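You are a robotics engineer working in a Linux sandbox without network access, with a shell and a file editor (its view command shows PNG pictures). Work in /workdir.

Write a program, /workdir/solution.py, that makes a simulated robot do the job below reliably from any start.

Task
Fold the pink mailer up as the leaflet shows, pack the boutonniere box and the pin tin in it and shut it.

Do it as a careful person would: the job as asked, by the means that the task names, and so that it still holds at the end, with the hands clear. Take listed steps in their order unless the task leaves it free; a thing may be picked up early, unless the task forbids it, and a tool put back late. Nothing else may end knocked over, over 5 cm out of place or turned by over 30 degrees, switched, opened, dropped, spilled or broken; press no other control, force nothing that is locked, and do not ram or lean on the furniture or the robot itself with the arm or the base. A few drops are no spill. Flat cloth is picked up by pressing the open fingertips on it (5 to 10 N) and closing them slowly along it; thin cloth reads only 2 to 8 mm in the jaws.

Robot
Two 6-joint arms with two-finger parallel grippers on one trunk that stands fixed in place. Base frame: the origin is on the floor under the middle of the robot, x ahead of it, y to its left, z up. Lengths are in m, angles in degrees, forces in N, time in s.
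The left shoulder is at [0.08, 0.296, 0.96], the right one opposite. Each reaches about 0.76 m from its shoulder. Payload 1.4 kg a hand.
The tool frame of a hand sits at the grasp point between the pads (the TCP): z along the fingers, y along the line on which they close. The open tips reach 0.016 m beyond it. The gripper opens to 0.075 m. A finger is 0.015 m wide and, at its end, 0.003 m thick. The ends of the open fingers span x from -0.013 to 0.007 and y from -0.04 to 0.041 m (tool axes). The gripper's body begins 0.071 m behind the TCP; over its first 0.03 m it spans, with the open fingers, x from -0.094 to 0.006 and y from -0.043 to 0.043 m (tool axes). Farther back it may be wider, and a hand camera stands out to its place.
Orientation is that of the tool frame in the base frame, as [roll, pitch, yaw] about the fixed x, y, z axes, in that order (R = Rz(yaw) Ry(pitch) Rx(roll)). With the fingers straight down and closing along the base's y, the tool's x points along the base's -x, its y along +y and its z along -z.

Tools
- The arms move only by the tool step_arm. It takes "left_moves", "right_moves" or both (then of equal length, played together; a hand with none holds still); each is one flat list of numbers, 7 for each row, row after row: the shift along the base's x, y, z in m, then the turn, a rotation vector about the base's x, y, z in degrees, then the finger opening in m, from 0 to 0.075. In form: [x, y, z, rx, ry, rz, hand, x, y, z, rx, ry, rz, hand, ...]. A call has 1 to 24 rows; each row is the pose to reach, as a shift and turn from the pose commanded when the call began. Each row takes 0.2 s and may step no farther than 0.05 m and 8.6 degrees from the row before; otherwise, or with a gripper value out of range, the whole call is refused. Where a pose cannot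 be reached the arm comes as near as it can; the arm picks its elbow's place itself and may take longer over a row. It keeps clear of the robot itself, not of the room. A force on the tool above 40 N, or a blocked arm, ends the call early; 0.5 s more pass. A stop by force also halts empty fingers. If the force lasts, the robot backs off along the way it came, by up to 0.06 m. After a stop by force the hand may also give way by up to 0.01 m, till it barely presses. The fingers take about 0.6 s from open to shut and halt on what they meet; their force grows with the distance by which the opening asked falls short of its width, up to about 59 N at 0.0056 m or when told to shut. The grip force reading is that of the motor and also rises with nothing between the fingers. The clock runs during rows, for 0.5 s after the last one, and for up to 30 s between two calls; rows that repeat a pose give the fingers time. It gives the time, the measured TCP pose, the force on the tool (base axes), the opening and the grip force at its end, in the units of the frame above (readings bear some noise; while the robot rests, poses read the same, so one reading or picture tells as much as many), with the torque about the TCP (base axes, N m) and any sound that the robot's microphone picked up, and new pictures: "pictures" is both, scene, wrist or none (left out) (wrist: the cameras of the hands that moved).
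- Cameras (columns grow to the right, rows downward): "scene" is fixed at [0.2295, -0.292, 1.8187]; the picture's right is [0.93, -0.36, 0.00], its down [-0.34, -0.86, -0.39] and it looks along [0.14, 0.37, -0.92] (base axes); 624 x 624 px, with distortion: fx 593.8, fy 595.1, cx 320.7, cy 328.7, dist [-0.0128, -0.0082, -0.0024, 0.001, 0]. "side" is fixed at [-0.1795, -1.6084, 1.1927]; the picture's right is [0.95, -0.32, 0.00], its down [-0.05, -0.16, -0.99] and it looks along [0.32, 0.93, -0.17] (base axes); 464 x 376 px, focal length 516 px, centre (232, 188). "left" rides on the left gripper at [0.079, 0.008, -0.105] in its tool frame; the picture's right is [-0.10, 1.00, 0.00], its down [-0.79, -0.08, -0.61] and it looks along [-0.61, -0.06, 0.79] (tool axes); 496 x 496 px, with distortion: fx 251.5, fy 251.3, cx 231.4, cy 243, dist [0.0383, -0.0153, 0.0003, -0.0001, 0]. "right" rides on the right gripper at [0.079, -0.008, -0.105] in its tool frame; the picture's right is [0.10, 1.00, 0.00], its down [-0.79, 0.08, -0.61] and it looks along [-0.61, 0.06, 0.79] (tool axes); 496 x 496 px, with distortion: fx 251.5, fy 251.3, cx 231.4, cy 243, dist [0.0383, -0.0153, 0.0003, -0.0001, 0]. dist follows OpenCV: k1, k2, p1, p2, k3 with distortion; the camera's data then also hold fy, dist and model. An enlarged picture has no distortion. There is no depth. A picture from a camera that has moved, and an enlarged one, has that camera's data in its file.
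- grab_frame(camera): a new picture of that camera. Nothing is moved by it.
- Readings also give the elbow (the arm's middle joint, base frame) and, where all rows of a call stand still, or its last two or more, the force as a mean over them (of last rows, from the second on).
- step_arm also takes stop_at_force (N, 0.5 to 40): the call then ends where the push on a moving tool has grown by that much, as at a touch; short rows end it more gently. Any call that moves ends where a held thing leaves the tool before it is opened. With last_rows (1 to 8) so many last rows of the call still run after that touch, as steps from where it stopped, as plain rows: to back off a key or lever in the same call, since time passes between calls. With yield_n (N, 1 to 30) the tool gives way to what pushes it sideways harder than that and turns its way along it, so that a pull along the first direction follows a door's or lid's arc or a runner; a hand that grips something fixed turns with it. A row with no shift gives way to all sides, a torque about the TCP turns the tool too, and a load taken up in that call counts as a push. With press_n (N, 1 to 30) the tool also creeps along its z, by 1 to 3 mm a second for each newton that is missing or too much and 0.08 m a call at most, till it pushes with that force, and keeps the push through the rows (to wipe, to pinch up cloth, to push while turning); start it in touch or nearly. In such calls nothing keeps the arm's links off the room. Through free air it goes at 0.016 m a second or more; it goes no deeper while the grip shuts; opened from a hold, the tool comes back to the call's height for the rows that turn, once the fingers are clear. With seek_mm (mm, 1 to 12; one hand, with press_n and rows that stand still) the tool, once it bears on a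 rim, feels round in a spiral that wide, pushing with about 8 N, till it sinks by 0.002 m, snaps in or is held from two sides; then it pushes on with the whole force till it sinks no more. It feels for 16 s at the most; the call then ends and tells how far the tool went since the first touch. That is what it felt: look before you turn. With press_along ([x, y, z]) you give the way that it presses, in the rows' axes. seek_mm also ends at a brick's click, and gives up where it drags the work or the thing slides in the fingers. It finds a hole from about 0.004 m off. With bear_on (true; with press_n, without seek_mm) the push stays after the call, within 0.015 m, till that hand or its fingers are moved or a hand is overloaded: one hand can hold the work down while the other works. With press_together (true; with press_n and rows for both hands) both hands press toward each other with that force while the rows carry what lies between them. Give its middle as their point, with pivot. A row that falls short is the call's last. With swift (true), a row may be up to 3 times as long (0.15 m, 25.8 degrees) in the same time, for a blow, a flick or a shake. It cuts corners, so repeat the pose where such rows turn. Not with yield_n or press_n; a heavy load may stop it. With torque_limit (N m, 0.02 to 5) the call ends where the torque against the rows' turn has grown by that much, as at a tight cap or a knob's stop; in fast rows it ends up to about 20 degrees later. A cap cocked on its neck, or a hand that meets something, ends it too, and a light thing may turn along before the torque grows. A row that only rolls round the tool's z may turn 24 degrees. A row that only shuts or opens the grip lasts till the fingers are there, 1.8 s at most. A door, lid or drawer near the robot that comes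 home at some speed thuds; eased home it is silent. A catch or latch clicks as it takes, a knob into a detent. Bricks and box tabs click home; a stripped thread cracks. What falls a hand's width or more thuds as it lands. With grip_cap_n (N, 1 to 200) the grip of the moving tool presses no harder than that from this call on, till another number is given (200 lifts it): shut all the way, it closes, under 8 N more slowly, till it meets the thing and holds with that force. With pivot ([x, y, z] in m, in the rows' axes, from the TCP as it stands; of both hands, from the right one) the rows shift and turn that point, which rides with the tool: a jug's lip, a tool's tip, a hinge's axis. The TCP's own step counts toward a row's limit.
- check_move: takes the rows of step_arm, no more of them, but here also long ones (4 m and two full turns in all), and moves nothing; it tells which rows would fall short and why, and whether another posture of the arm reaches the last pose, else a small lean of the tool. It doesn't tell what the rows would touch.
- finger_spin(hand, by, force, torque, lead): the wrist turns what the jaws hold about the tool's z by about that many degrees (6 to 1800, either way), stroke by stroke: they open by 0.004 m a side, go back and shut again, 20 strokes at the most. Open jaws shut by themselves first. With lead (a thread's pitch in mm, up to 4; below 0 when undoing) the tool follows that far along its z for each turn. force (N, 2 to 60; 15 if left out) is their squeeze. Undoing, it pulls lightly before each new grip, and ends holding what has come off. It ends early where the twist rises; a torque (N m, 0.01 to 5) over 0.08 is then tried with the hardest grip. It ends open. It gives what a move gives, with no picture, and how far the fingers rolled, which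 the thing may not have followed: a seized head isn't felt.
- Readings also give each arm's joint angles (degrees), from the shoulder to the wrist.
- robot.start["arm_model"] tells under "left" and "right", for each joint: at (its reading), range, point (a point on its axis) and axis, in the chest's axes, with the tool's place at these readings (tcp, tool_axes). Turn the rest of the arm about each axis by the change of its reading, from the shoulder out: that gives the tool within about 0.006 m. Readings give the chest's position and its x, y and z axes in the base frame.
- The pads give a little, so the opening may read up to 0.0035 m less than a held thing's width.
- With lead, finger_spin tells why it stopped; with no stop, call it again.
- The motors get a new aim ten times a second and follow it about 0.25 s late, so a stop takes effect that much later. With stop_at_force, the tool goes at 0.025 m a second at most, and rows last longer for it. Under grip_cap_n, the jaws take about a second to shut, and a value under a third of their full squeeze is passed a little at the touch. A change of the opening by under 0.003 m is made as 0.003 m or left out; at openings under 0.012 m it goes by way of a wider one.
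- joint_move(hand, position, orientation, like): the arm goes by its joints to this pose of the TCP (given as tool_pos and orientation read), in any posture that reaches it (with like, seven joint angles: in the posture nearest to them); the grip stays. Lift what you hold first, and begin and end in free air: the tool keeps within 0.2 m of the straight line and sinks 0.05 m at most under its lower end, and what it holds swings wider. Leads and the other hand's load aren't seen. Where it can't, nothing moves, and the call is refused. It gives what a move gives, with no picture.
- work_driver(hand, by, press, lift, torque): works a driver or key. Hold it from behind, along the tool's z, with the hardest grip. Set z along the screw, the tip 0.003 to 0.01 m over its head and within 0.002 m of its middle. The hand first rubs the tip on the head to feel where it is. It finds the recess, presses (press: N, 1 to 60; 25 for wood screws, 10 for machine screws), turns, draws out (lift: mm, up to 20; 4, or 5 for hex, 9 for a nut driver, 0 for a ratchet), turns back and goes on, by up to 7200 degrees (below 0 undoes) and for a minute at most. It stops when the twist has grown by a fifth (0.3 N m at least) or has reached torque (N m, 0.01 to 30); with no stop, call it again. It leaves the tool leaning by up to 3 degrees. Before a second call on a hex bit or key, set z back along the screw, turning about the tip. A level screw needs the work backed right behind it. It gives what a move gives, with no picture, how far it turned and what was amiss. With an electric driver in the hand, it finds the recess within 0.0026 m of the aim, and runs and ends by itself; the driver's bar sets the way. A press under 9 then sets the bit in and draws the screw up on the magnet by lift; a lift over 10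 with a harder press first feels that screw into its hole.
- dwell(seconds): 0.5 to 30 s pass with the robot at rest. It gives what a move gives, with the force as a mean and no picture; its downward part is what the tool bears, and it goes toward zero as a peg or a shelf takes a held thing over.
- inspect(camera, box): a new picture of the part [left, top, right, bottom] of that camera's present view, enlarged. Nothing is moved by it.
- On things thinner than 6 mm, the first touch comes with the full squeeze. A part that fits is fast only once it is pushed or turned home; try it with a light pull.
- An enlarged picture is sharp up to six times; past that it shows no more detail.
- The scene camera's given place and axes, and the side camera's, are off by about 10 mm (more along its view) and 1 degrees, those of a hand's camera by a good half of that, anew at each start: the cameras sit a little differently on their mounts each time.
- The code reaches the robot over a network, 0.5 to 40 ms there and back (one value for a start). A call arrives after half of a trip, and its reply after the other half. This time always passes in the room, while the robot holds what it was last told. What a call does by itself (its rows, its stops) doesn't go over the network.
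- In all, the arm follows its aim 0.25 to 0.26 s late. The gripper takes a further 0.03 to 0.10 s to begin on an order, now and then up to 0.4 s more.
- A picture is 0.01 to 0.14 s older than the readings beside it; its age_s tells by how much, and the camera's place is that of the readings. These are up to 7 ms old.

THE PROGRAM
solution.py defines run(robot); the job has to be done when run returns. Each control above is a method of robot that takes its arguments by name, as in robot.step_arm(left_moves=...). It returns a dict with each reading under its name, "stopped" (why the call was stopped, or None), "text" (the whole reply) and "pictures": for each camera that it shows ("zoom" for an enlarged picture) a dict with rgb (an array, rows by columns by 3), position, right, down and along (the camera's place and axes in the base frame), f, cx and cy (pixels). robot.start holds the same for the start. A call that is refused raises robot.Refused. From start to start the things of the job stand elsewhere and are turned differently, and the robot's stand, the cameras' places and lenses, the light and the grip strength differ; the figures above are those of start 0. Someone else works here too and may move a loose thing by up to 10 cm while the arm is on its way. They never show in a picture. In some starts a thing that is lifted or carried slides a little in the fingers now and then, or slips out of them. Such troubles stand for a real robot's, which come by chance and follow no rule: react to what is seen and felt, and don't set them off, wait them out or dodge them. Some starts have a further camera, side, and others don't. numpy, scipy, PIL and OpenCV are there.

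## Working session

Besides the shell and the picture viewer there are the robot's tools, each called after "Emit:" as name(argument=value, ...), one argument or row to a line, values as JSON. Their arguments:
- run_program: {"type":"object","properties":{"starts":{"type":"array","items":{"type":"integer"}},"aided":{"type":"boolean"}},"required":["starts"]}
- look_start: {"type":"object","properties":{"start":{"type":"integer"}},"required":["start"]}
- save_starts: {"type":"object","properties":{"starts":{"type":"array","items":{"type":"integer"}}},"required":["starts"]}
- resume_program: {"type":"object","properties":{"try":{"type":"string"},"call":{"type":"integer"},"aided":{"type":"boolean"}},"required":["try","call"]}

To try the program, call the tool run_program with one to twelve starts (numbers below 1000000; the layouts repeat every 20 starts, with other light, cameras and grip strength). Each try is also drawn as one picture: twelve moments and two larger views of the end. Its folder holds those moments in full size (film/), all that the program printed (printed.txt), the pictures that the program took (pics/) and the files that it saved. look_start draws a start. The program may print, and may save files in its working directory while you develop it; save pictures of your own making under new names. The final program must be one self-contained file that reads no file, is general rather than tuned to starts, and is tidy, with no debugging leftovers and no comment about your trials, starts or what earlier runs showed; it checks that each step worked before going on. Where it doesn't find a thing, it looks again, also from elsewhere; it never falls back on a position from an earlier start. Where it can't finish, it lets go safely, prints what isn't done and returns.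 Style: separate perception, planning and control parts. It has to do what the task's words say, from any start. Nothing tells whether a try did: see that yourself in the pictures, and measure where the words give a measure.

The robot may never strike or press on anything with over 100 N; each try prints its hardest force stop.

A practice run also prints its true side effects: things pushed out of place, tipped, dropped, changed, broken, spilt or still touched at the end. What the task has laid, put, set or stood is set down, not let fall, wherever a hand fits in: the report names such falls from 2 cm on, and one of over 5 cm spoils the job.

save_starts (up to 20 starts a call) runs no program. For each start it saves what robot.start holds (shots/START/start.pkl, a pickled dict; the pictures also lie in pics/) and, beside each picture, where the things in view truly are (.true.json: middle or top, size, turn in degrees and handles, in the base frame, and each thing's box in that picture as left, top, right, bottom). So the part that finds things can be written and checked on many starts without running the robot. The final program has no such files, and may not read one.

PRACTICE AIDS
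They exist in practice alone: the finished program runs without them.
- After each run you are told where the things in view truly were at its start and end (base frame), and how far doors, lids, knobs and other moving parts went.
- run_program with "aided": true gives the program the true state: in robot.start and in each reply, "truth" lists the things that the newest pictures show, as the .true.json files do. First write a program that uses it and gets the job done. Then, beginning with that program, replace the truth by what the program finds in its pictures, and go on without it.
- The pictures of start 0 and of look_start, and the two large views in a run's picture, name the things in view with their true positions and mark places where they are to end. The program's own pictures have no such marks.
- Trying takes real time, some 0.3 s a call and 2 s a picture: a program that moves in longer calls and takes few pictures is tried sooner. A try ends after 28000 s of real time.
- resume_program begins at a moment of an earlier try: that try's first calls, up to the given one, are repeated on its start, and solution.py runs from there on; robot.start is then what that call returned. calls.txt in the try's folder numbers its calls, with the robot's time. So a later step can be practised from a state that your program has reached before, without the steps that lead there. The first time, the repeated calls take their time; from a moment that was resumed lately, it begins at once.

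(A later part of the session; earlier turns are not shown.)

```bash
cd /workdir && cat src/a_models.py && cat mock.py dev.py lay.py geo.py
```

```text
"""Fold the pink mailer, pack the boutonniere box and the pin tin in it, and shut it.

Parts: models (card, hand, arm), perception (one filter over cameras, arms and hinges),
planning (room, grasps, fingertip paths), control (arm motion) and the job's steps.
Lengths are in mm and angles in degrees; metres appear only where the robot is called.
"""
import re
from contextlib import contextmanager
from copy import copy
from typing import NamedTuple

import cv2
import numpy as np

# ======================================================================================
# Models
# ======================================================================================

TABLE = 730.0
LEFT, RIGHT = "left", "right"
SIDE = {LEFT: 1, RIGHT: -1}
OTHER = {LEFT: RIGHT, RIGHT: LEFT}
UP = np.array([0.0, 0.0, 1.0])
DOWN = np.diag([-1.0, 1.0, -1.0])
TIP = 16.0
OPEN = 75.0


def vec(*values):
    return np.array(values, float)


def norm(v, axis=None):
    return np.linalg.norm(v, axis=axis)


def rotation(v):
    return cv2.Rodrigues(np.radians(np.asarray(v, float)))[0]


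def rotvec(R):
    return np.degrees(cv2.Rodrigues(R)[0].ravel())


def rx(a):
    return rotation([a, 0, 0])


def ry(a):
    return rotation([0, a, 0])


def rz(a):
    return rotation([0, 0, a])


def wrap(a, period=360.0):
    return (a + period / 2) % period - period / 2


def blend(table, u):
    """The row of a table at the fractional index u."""
    return [np.interp(u, range(len(table)), column) for column in zip(*table)]


def jaws_across(hand, back=0, out=0):
    """Jaws close along Y; the hand leans back toward the robot and out to its own side."""
    return rx(-out * SIDE[hand]) @ ry(-back) @ DOWN


def jaws_along(hand, out=0, back=0):
    """Jaws close along X with the camera outboard; the hand leans out and back."""
    return ry(-back) @ rx(-out * SIDE[hand]) @ rz(-90 * SIDE[hand]) @ DOWN


# The card, in the mailer's frame: origin under the middle of the base, X toward the lid.
# F front wall, B back wall, L lid, K tuck; with l or r before them: FE and BE ears,
# O outer wall, T wall top, I inner wall, W wing. Each: parent, hinge point, way out, outline.
CARD = 3.0


def _panels():
    def whole(half):
        return half + [(x, -y) for x, y in half[::-1]]

    panels = {
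        "base": (None, (0, 0), (1, 0), whole([(56.4, 88.3), (-56.4, 88.3)])),
        "F": ("base", (-56.4, 0), (-1, 0), whole([(-56.4, 85), (-121, 85)])),
        "B": ("base", (56.4, 0), (1, 0), whole([(56.4, 85), (121.9, 85)])),
        "L": ("B", (121.9, 0), (1, 0), whole([(121.9, 77.3), (231.8, 77.3)])),
        "K": ("L", (231.8, 0), (1, 0),
              whole([(231.8, 72.4), (270, 72.4), (280, 69.7), (287.3, 62.4), (290, 52.4)])),
    }
    ear = [(59.2, 85), (119.2, 85), (117.3, 112), (103, 137), (63.3, 137), (59.2, 133)]
    flaps = [
        ("FE", "F", 85, [(-x, y) for x, y in ear]),
        ("BE", "B", 85, ear),
        ("O", "base", 88.3, [(57.7, 88.3), (57.7, 153.3), (-57.7, 153.3), (-57.7, 88.3)]),
        ("T", "O", 153.3, [(53.6, 153.3), (53.6, 160.3), (-53.6, 160.3), (-53.6, 153.3)]),
        ("I", "T", 160.3, [(53.6, 160.3), (50.6, 222.2), (-50.6, 222.2), (-53.6, 160.3)]),
        ("W", "L", 77.3, [(224.5, 77.3), (204.5, 132.8), (170.5, 132.8), (146.5, 115.8),
                          (136.7, 105.3), (129.6, 94.7), (125.8, 84.3), (124.5, 77.3)]),
    ]
    for hand, s in SIDE.items():
        for name, parent, y, outline in flaps:
            parent = parent if parent in panels else hand[0] + parent
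            panels[hand[0] + name] = (parent, (0, y * s), (0, s), [(a, b * s) for a, b in outline])
    return panels


PANELS = _panels()
NAMES = list(PANELS)
HINGES = NAMES[1:]
PIVOT = {k: vec(*p[1], CARD / 2) for k, p in PANELS.items()}
AXIS = {k: np.cross([*p[2], 0], UP) for k, p in PANELS.items()}


def lineage(name):
    return [] if name == "base" else lineage(PANELS[name][0]) + [name]


def panel_frame(angles, name):
    """Rotation and shift that take a panel from the flat blank to its folded place."""
    R, t = np.eye(3), np.zeros(3)
    for k in lineage(name):
        fold = rotation(AXIS[k] * angles.get(k, 0))
        R, t = R @ fold, t + R @ (PIVOT[k] - fold @ PIVOT[k])
    return R, t


def on_panel(angles, name, point):
    R, t = panel_frame(angles, name)
    return np.asarray(point, float) @ R.T + t


def outside(angles, name):
    """The normal of the face that lies on the table in the blank."""
    return -panel_frame(angles, name)[0][:, 2]


def face_points(name, spacing=12.0):
    """A grid of points that lies well inside a panel of the flat blank."""
    corners = np.array(PANELS[name][3], np.float32)
    low, high = corners.min(0) + 4, corners.max(0) - 3
    grid = np.mgrid[low[0]:high[0]:spacing, low[1]:high[1]:spacing].reshape(2, -1).T
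    inside = [(*p, CARD / 2) for p in grid if cv2.pointPolygonTest(corners, tuple(p), True) > 3]
    return np.array(inside, float).reshape(-1, 3)


def to_world(pose, points):
    """Points given in the frame of something that lies on the table at x, y and a heading."""
    return np.asarray(points, float) @ rz(pose[2]).T + [pose[0], pose[1], TABLE]


def to_local(pose, points):
    return (np.asarray(points, float) - [pose[0], pose[1], TABLE]) @ rz(pose[2])


def corner_points(name):
    return np.array([(*corner, CARD / 2) for corner in PANELS[name][3]], float)


CARD_POINTS = {name: np.vstack([face_points(name), corner_points(name)]) for name in NAMES}


def card_points(pose, angles):
    return to_world(pose, np.vstack([on_panel(angles, name, CARD_POINTS[name]) for name in NAMES]))


class Thing(NamedTuple):
    """Something to pack: its size, how high above its foot it is held, and where it goes."""
    name: str
    length: float
    width: float
    height: float
    hold: float
    packer: str
    berth: tuple

    @property
    def round(self):
        return self.length == self.width

    def rim(self, grow=0.0):
        """Points round its foot, with their outward normals."""
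        if self.round:
            out = np.array([rz(a)[:, 0] for a in range(0, 360, 12)])
            return out * (self.width / 2 + grow), out
        a, b = self.length / 2 + grow, self.width / 2 + grow
        rows = [(u * a, s * b, 0, 0, s, 0) for s in (1, -1) for u in np.linspace(-0.92, 0.92, 14)]
        rows += [(s * a, u * b, 0, s, 0, 0) for s in (1, -1) for u in np.linspace(-0.85, 0.85, 8)]
        return np.hsplit(np.array(rows, float), 2)


BOX = Thing("boutonniere box", 90, 46, 24, 11, RIGHT, (3, -27))
TIN = Thing("pin tin", 48, 48, 18, 7, LEFT, (0, 28))


def hand_points(width):
    """Points on the gripper, its camera and the wrist, in tool axes from between the tips."""
    points = []
    for d in (0, 8, 16, 28, 40, 49, 58, 70):
        flare = np.interp(d, [0, 40, 58], [6, 46, 94])
        y = width / 2 + np.interp(d, [0, 28, 70], [2, 7, 25])
        points += [(x, s * y, -d) for x in np.linspace(-flare, 6, int(flare / 15) + 2) for s in (1, -1)]
    points += [(x, y, -d) for d in (80, 105) for x in (-94, -60, -27, 6) for y in (-42, 0, 42)]
    points += [(-44 + 36 * np.cos(a), 36 * np.sin(a), -d)
               for d in range(130, 261, 32) for a in np.arange(6) * np.pi / 3]
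    points += [(x, y, -d) for x in (65, 105) for y in (-20, 20) for d in (118, 152)]
    return np.array(points, float)


class Chain:
    """Kinematics of one arm, from the robot's own description."""

    MOVING = [0, 1, 3, 4, 5, 6]
    STIFFNESS = vec(280, 380, 280, 19, 15, 10)
    MASSES = vec(1.2, 1.0, 0.4, 0.4, 0.6)
    HOUSING = np.mgrid[0:57:28, -29:30:29, -31:32:31].reshape(3, -1).T

    def __init__(self, start, hand):
        model = start["arm_model"][hand]
        chest = vec(*start["chest position"]) * 1000
        self.rest = np.array(model["at"])[self.MOVING]
        self.limits = np.array(model["range"])[self.MOVING]
        self.points = np.array(model["point"])[self.MOVING] * 1000 + chest
        axes = np.array(model["axis"])[self.MOVING]
        self.axes = axes / norm(axes, 1)[:, None]
        self.tcp = np.array(model["tcp"]) * 1000 + chest
        self.tool = rotation(rotvec(np.array(model["tool_axes"], float).T))

    def forward(self, q):
        """The tool's place and axes, and each joint's point and axis."""
        R, t, points, axes = np.eye(3), np.zeros(3), [], []
        for point, axis, angle in zip(self.points, self.axes, q - self.rest):
            points.append(R @ point + t)
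            axes.append(R @ axis)
            step = rotation(axis * angle)
            R, t = R @ step, t + R @ (point - step @ point)
        return R @ self.tcp + t, R @ self.tool, np.array(points), np.array(axes)

    def inverse(self, p, R, q=None):
        """Joint angles for a pose, and what is left of the error."""
        if q is None:
            reach = p - self.points[1]
            q = vec(-np.degrees(np.arctan2(reach[1], reach[0])), 50, 70, 60, 90, 0)
        for _ in range(40):
            here, axes_here, points, axes = self.forward(q)
            error = np.r_[p - here, 200 * np.radians(rotvec(R @ axes_here.T))]
            if norm(error) < 0.2:
                break
            J = np.vstack([np.cross(axes, here - points).T, 200 * axes.T])
            step = np.degrees(np.linalg.solve(J.T @ J + 10 * np.eye(6), J.T @ error))
            q = np.clip(q + step * min(1, 20 / np.abs(step).max()), *self.limits.T)
        return q, norm(error)

    def slack(self, p, R, q=None):
        """The mm that are left to a stretched arm, or to a joint's limit with a degree counted
        as two; negative out of reach."""
        q, error = self.inverse(p, R, q)
        shoulder, elbow, wrist = self.forward(q)[2][1:4]
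        bend = norm(elbow - shoulder) + norm(wrist - elbow) - norm(wrist - shoulder)
        return min(2 * (q - self.limits[:, 0]).min(), 2 * (self.limits[:, 1] - q).min(), bend - 2) - error

    def housing(self, q):
        """Points on the motor housing that stands out ahead of the wrist."""
        points, axes = self.forward(q)[2:]
        ahead = axes[4] * np.sign((points[4] - points[5]) @ axes[4])
        return points[4] + self.HOUSING @ [ahead, axes[3], np.cross(ahead, axes[3])]

    def weight(self, q):
        """Gravity's torque on each joint in N m."""
        p, R, points, axes = self.forward(q)
        centres = np.vstack([(points[1:4] + points[2:5]) / 2, points[5], p + R @ [-40, 0, -100]])
        levers = np.cross(centres[None] - points[:, None], -9.8e-3 * UP)
        borne = np.arange(5)[None] >= np.arange(6)[:, None] - 1
        return np.einsum("jk,jkc,jc->j", borne * self.MASSES, levers, axes)

    def shifted(self, q, change, p, R):
        """The pose p, R as it moves when the joints change."""
        p0, R0 = self.forward(q)[:2]
        p1, R1 = self.forward(q + change)[:2]
        return p + p1 - p0, R1 @ R0.T @ R

    def give(self, q, point, force):
        """How far the soft joints must be aimed past q to push with a force at a point."""
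        points, axes = self.forward(q)[2:]
        return np.degrees(np.cross(axes, point - points) @ force / 1000 / self.STIFFNESS)
"""offline dry run: readings follow commands, perception believes what is expected"""
import sys; sys.path.insert(0,'/workdir')
import dev; from dev import *
import clear
from scipy.spatial.transform import Rotation as Rot
OWN=[k for k in NAMES for _ in CARD_POINTS[k]]
class Refused(Exception): pass
class Mock:
    Refused=Refused
    def __init__(s,job):
        s.job=job; s.t=0; s.n=0; s.cmd={h:list(job.arms.sent[h]) for h in SIDE}; s.q={h:read_arm(job.arms.reply,h)[0] for h in SIDE}; s.w={h:75. for h in SIDE}; s.worst={}; s.bad=0
    def reply(s):
        r={'text':'','stopped':None,'t':s.t}
        for h in SIDE:
            p,R,w=s.cmd[h]; q=np.insert(s.q[h],2,0)
            r|={h+'_tool_pos':p/1000,h+'_orientation':Rot.from_matrix(R).as_euler('xyz',degrees=True),h+'_joint angles':q,h+'_width':s.w[h]/1000,h+'_wrist_force':[0,0,0]}
        return r
    def note(s,k,v,lim,x=''):
        if v<lim:
            w=where(); d=s.worst.setdefault(w,{}); h=RIGHT if k[0]=='r' else LEFT; b=s.job.belief; p,R=b.true_tool(h,s.q[h],*s.cmd[h][:2])
            d[k]=min(d.get(k,(99,)),(round(v),tuple(to_local(b.pose,p+R[:,2]*16).round().astype(int).tolist()),x))
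    def step_arm(s,**a):
        s.n+=1; rows={h:np.array(a[h+'_moves']).reshape(-1,7) for h in SIDE if h+'_moves' in a}; c0={h:list(s.cmd[h]) for h in SIDE}; n=len(next(iter(rows.values()))); assert 1<=n<=24 and all(len(r)==n for r in rows.values())
        b=s.job.belief; w=where(); s.t+=.5+.2*n
        for i in range(n):
            for h,r in rows.items():
                p=c0[h][0]+r[i,:3]*1000; R=rotation(r[i,3:6])@c0[h][1]
                assert norm(p-s.cmd[h][0])<50 and norm(rotvec(R@s.cmd[h][1].T))<8.6,('long row',w)
                ch=b.chains[h]; s.q[h],e=min(ch.inverse(p,R,s.q[h]),ch.inverse(p,R),key=lambda t:t[1]) if s.bad else ch.inverse(p,R,s.q[h]); s.bad=max(0,s.bad-1)+20*(e>2); s.cmd[h]=[p,R,r[i,6]*1000]
                if e>2: s.note(h[0]+'IK',-e,0)
                m=np.minimum(s.q[h]-ch.limits[:,0],ch.limits[:,1]-s.q[h]); s.note(h[0]+'jt',m.min(),3,f'j{m.argmin()}={s.q[h][m.argmin()]:.0f}')
                floor=3 if re.search('drag|front_gripped|crease_tuck|latch',w) else 47 if re.search('pick|park|pack|set_down',w) else 68 if 'prise' in w else 0
                s.w[h]=max(s.cmd[h][2],floor if s.cmd[h][2]<floor else 0)
            T={h:b.true_tool(h,s.q[h],*s.cmd[h][:2]) for h in SIDE}; H={h:(T[h][0]+T[h][1][:,2]*16,T[h][1],s.w[h]) for h in SIDE}
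            if norm(H[LEFT][0]-H[RIGHT][0])<300: s.note('hands',clear.handgap(H[LEFT],H[RIGHT]),38)
            for h in rows:
                pts=H[h][0]+hand_points(s.w[h])@H[h][1].T
                s.note(h[0]+'board',clear.board(H[h][0]-[0,0,730],H[h][1],s.w[h],0),5); s.note(h[0]+'room',s.job.planner.room.clearance(pts).min(),8)
                if not re.search('pick|pack|park|set_down|draw',w) and s.stage<9:
                    for t,pl in s.job.places.items(): s.note(h[0]+t.name[:3],clear.sdf((thing_points(t,pl)-H[h][0])@H[h][1],s.w[h]).min(),8)
                if n>1 and re.search('withdraw|approach|pick|pack|park',w.split('>')[-1]):
                    g=clear.sdf((card_points(b.pose,b.angles)-H[h][0])@H[h][1],s.w[h]); s.note(h[0]+'card',g.min(),8,OWN[g.argmin()])
        r=s.reply()
        if 'latch' in w: r['heard']='click'
        return r
    def dwell(s,seconds): s.t+=seconds; return s.reply()
    def check_move(s,**a): return {'text':'ok'}
def look(s,reply,cameras,shift,doubts):
    M.looks+=len(cameras)
    for k,(a,_,_) in doubts.items(): s.belief.expect(k,a,1)
    return [None]
sl0=Job.drag
def drag(s,sl): print('  drag',sl[:4],sl.goal); sl0(s,sl)
Job.drag=drag
Eyes.look=look; Eyes.whole=lambda s,c,r:None; Belief.see=lambda s,v:1
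E.find_thing=lambda v,t,*a:M.job.places[t]
d0=Job.draw_in
def draw(s,t): d0(s,t); print('  draw',t.name); s.places[t][:2]-=[55,10]
Job.draw_in=draw
def touch(s,h,aim): s.move(h,[aim]); return aim
Arms.touch=touch
for d in sys.argv[2:]:
    job=load(d+'/ck1.z')[0]; M=Mock(job); M.looks=0; job.arms.robot=job.eyes.robot=M; print('#',d,job.belief.pose,job.planner.home,*job.places.values())
    for i,(name,step) in list(enumerate(job.steps()))[1:int(sys.argv[1])+1]:
        t=time.time(); M.worst={}; M.stage=i
        try: job.do(step)
        except Unfinished as e: print('UNFINISHED',e); break
        if i==1: print(' ',job.first,job.belief.pose,*job.places.values(),f'cpu{time.time()-t:.0f}')
        for k,v in M.worst.items():
          if not(len(v)==1 and (re.search('push_front|front_wall>act',k) and 'hands' in v or min(v.values())[0]>=5)): print('  ',i,k,' '.join(f'{a}:{b}' for a,b in v.items()))
    print('  t',round(M.t),'calls',M.n,'pics',M.looks)
"""dev harness: logs belief against truth, keeps checkpoints and looks"""
import sys,os,re,pickle,time,glob,traceback,inspect as insp,zlib
sys.path.insert(0,'/workdir/src'); sys.path.insert(0,'/workdir')
import numpy as np, cv2
import e_job as E
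from e_job import *
from lib import short
np.set_printoptions(suppress=True,linewidth=200,precision=1)
LOG=None
def log(*a):
    LOG.write(f"[{PX.n} t{PX.t:.0f}] "+' '.join(str(x) for x in a)+'\n'); LOG.flush()
def where(skip=2):
    return '>'.join([f.function for f in insp.stack()[skip:] if f.filename.endswith('e_job.py') and f.function not in('do','<lambda>','achieve','bend','look','glance')][::-1][-3:])
class Proxy:
    def __init__(s,robot,n=0): s.r=robot; s.start=robot.start; s.Refused=robot.Refused; s.n=n; s.t=robot.start.get('t',0); s.T={}; s.A={}; s.shots=[]; s.things={}; s.pose=None
    def __getattr__(s,k):
        if k.startswith('__'): raise AttributeError(k)
        f=getattr(s.r,k)
        def g(**a):
            s.n+=1
            try: r=f(**a)
            except s.Refused as e:
                log('REFUSED',k,str(e)[:200],where()); raise
            s.t=r.get('t',s.t)
            if k=='check_move':
                if 'fall short' in r['text']: log('check',r['text'][:150].replace('\n',' / '))
                return r
            odd=[l for l in r['text'].split('\n') if re.search('stopped in|can: row|heard',l)]
            if odd or r.get('stopped'):
                msg=re.sub(r'.*as far as the arm can: row \d+ |short by','',' / '.join(odd))[-110:]; key=(re.sub(r'[\d.]+','',msg),where())
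                if key!=s.__dict__.get('key') or s.n>s.kn+2 or r.get('stopped'): log('NOTE',str(r.get('stopped') or '')[:100],msg,where())
                s.key,s.kn=key,s.n
            if r.get('pictures') and 'truth' in r: s.track(r['truth'])
            if r.get('pictures'): s.shots.append((k,a.get('camera'),r))
            return r
        return g
    def track(s,truth):
        T={short(t['name'].replace('pink mailer ','')).replace('lid','L').replace('pink mailer','base'):t for t in truth}
        for k,v in T.items():
            if 'now' in v and k in PANELS: s.A[k]=v['now']
            if k in(BOX.name,TIN.name): s.things[k]=vec(v['centre'][0]*1000,v['centre'][1]*1000,v['yaw'],v['centre'][2]*1000-730)
        s.T=T
        def cen(k):
            P=np.array(PANELS[k][3]); c=(P.min(0)+P.max(0))/2
            return {'lW':(176.5,101),'rW':(176.5,-101),'lI':(0,192),'rI':(0,-192)}.get(k,(np.sign(c[0])*87.7,np.sign(c[1])*110) if k[-1]=='E' else c)
        ks=[k for k in T if k in PANELS and all(c in T for c in lineage(k))]
        if len(ks)<3:
            if 'base' in T: s.pose=vec(*np.array(T['base']['centre'][:2])*1000,wrap(T['base']['yaw']+90))
            return
        A=np.array([on_panel(s.A,k,[*cen(k),1.5])[:2] for k in ks]); B=np.array([T[k]['centre'][:2] for k in ks])*1000
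        a=A-A.mean(0); b=B-B.mean(0); th=np.degrees(np.arctan2((a[:,0]*b[:,1]-a[:,1]*b[:,0]).sum(),(a*b).sum()))
        s.pose=vec(*(B.mean(0)-rz(th)[:2,:2]@A.mean(0)),th)
def pack(r):
    r={k:v for k,v in r.items() if k not in('text',)}
    r['pictures']={k:{**p,'rgb':cv2.imencode('.png',p['rgb'])[1]} for k,p in r['pictures'].items()}; return r
def unpack(r):
    return {**r,'pictures':{k:{**p,'rgb':cv2.imdecode(p['rgb'],1)} for k,p in r['pictures'].items()}}
def report(b):
    A=b.angles; s=' '.join(f"{k}={A[k]:.0f}"+(f"({PX.A[k]:.0f}{'' if k in PX.T else '?'}{'!' if abs(PX.A[k]-A[k])>6 else ''})" if k in PX.A and abs(PX.A[k]-A[k])>1.5 else '') for k in HINGES if abs(A[k])>2.5 or abs(PX.A.get(k,0))>2.5)
    return f"{b.pose} d{b.pose-PX.pose if PX.pose is not None else ''} {s}"
PEEK=''; UPGRADE=None
def peek(hand):
    seen=set()
    for c in ('scene',hand): PX.r.Refused; PX.grab_frame(camera=c); seen|=set(PX.T)
    return ' '.join(f"{k}={PX.A[k]:.0f}" for k in HINGES if k in seen and abs(PX.A.get(k,0))>3)
def patch():
    look0=Eyes.look; upd0=Belief.update; shares=[]
    def update(s,v,d):
        r=upd0(s,v,d); shares.append(np.round(np.array(r)*100).astype(int).tolist()); return r
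    Belief.update=update
    def look(s,reply,cameras,shift,doubts):
        b=s.belief; pre=(b.x.copy(),b.P.copy(),dict(b.seen_at),set(s.fixed)); PX.shots=[]; shares.clear(); t=time.process_time()
        v=look0(s,reply,cameras,shift,doubts); t=time.process_time()-t
        log('look',where(),''.join(c[0] for c in cameras),*shares,report(b),f'cpu{t:.1f}')
        pickle.dump(dict(pre=pre,post=(b.x.copy(),b.P.copy()),reply={k:x for k,x in reply.items() if k!='pictures'},cameras=cameras,shift=shift,doubts=doubts,shots=[(k,c,pack(r)) for k,c,r in PX.shots],A=dict(PX.A),seen=set(PX.T),pose=PX.pose,where=where()),open(f'looks/{PX.n:04d}.pkl','wb'))
        return v
    Eyes.look=look
    touch0=Arms.touch
    def touch(s,hand,aim):
        r=touch0(s,hand,aim); log('touch',where(),hand[0],aim.tip,'tip',s.tip(hand,aim.finger),'F',s.reply[hand+'_wrist_force']); return r
    Arms.touch=touch
    jaws0=Arms.jaws
    def jaws(s,hand,width,cap=200):
        r=jaws0(s,hand,width,cap); log('jaws',where(),hand[0],width,cap,f'-> {r:.1f}',peek(hand) if PEEK and re.search(PEEK,where()) and width<10 else ''); return r
    Arms.jaws=jaws
    fol0=Arms.follow
    def follow(s,hand,path,stations,**k):
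        stations=list(stations); r=fol0(s,hand,path,stations,**k); a=path(stations[-1]); log('follow',where(),hand[0],'aim',a.tip,'tip',s.tip(hand,a.finger),'lead',r,'F',s.reply[hand+'_wrist_force']); return r
    Arms.follow=follow
    ft0=E.find_thing
    def find(view,thing,middle,span,floor=0.0):
        r=ft0(view,thing,middle,span,floor); log('find',where(),thing.name[:3],view.hand,r,'true',PX.things.get(thing.name)); return r
    E.find_thing=find
    bo0=Hands.back_off
    def back_off(s,*h):
        log('BACK OFF',h,where(),str(sys.exc_info()[1])[:100]); return bo0(s,*h)
    Hands.back_off=back_off
def sig(r): return ' '.join(f'{x:.2f}' for x in [r['t'],*r['left_joint angles'],*r['right_joint angles']])
def save(job,name):
    open(name[:-1]+'sig','w').write(sig(job.arms.reply))
    keep=job.arms.robot; job.arms.robot=job.eyes.robot=None; reply=job.arms.reply; job.arms.reply={k:v for k,v in reply.items() if k!='pictures'}
    open(name,'wb').write(zlib.compress(pickle.dumps((job,PX.n,PX.A,PX.things)),1)); job.arms.robot=job.eyes.robot=keep; job.arms.reply=reply
def load(name): return pickle.loads(zlib.decompress(open(name,'rb').read()))
def run(robot,upto=99,resume=None,extra=None):
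    """resume: (try folder, step index)"""
    global LOG,PX
    LOG=open('log.txt','w'); os.makedirs('looks',exist_ok=True); PX=Proxy(robot); patch(); first=0
    if robot.start.get('t',0)>0 and not resume:
        nums=lambda t:np.array(re.findall(r'-?[\d.]+',t),float); key=nums(sig(robot.start))
        f=min(sorted(glob.glob('/workdir/runs/*/ck*.sig')),key=lambda f:np.abs(nums(open(f).read())-key).sum()); resume=(os.path.basename(os.path.dirname(f)),int(re.findall(r'ck(\d+)',f)[-1]))
        print('resumed',resume)
    if resume:
        job,PX.n,PX.A,PX.things=load(f'/workdir/runs/{resume[0]}/ck{resume[1]}.z'); first=resume[1]; job.arms.robot=job.eyes.robot=PX
        if UPGRADE: UPGRADE(job)
    else: job=Job(PX)
    if extra: return extra(job)
    for i,(name,step) in list(enumerate(job.steps()))[first:]:
        if i>first or not resume: save(job,f'ck{i}.z')
        log('=====',i,name)
        if i>upto: break
        try: job.do(step)
        except (Unfinished,robot.Refused) as why:
            log('UNFINISHED',why); print('UNFINISHED',name,why); return
        except Exception:
            log('CRASH',traceback.format_exc()); print('CRASH',name,traceback.format_exc()[-400:]); return
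    log('END'); print('ok',report(job.belief))
def trace(pattern,cams=('scene',)):
    """after each move made inside matching steps, log the truth"""
    mv0=Arms.move
    def move(s,hand,aims,frame=None,**k):
        mv0(s,hand,aims,frame,**k)
        if re.search(pattern,where()):
            seen=set()
            for c in cams:
                r=PX.r.grab_frame(camera=c); PX.track(r['truth']); seen|=set(PX.T)
            log('T',hand[0],s.tip(hand).round(),'F',np.round(s.reply[hand+'_wrist_force']),np.round(s.reply[OTHER[hand]+'_wrist_force']),(PX.pose-s.belief.pose).round(),' '.join(f"{k}={PX.A[k]:.0f}" for k in HINGES if k in seen and abs(PX.A.get(k,0))>3 and k[1:]!='I'))
    Arms.move=move
def upgrade(job):
    if job.planner and not hasattr(job.planner,'belief'): job.planner.belief=job.belief
UPGRADE=upgrade
import sys,os; sys.path.insert(0,'/workdir')
from dev import *
def ck1(n): return next(f for f in (f'/workdir/runs/072_start{n}/ck1.z',f'/workdir/runs/070_start{n}/ck1.z') if os.path.exists(f))
def job_of(n):
    job=load(ck1(n))[0]; upgrade(job); return job
if __name__=='__main__':
  ims=[]
  for n in range(20):
    job=job_of(n); R=job.planner.room; out=[]
    for y in range(-400,421,100):
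        xs=np.arange(480,800,4.); d=R.clearance(np.c_[xs,np.full(len(xs),y),np.full(len(xs),TABLE)]); out.append(int(xs[(d<0).argmax()]) if (d<0).any() else 0)
    print(n,job.planner.home[1],out)
    im=R.view.from_above(R.view.rgb,R.xs,R.ys).astype(np.uint8); im[np.abs(R.distance)<5]=(0,255,255); im=im[::-1,::-1].copy(); cv2.putText(im,str(n),(5,230),0,.8,(255,255,255),2); ims.append(im[20:])
  cv2.imwrite('v/a.png',np.vstack([np.hstack(ims[i*4:i*4+4]) for i in range(5)])[...,::-1])
import sys; sys.path.insert(0,'/workdir')
from dev import *; import clear, itertools
def dense(k):
    poly=np.array(PANELS[k][3],float); Es=[]
    for a,b in zip(poly,np.roll(poly,-1,0)): Es+=list(np.linspace(a,b,int(norm(b-a)/2.5)+2))
    p=np.vstack([Es,face_points(k,6)[:,:2]]); return np.c_[p,np.full(len(p),1.5)]
D={k:dense(k) for k in NAMES}
def cp(A,names): return np.vstack([on_panel(A,k,D[k]) for k in names])
def blockgap(ch,q,pts):
    P,A=ch.forward(q)[2:]; a=A[4]*np.sign((P[4]-P[5])@A[4]); M=np.array([a,A[3],np.cross(a,A[3])]); d=np.abs((pts-P[4])@M.T-[23,0,0])-[33,29,31]
    return (norm(d.clip(0),1)+d.max(1).clip(None,0)).min()
def gap(aim,pts,dmin=-99):
    c=aim.tip-aim.axes@[0,aim.finger*aim.width/2,0]; P=(pts-c)@aim.axes; P=P[-P[:,2]>dmin]
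    return clear.sdf(P,aim.width).min()-1.5 if len(P) else 99
def table(aim): return (aim.hand(WORLD)[:,2]-TABLE).min()
J=load('/workdir/runs/070_start5/ck5.z')[0]; CH=J.belief.chains
def slack(h,aim,pose): return CH[h].slack(*aim.tool(pose))
```

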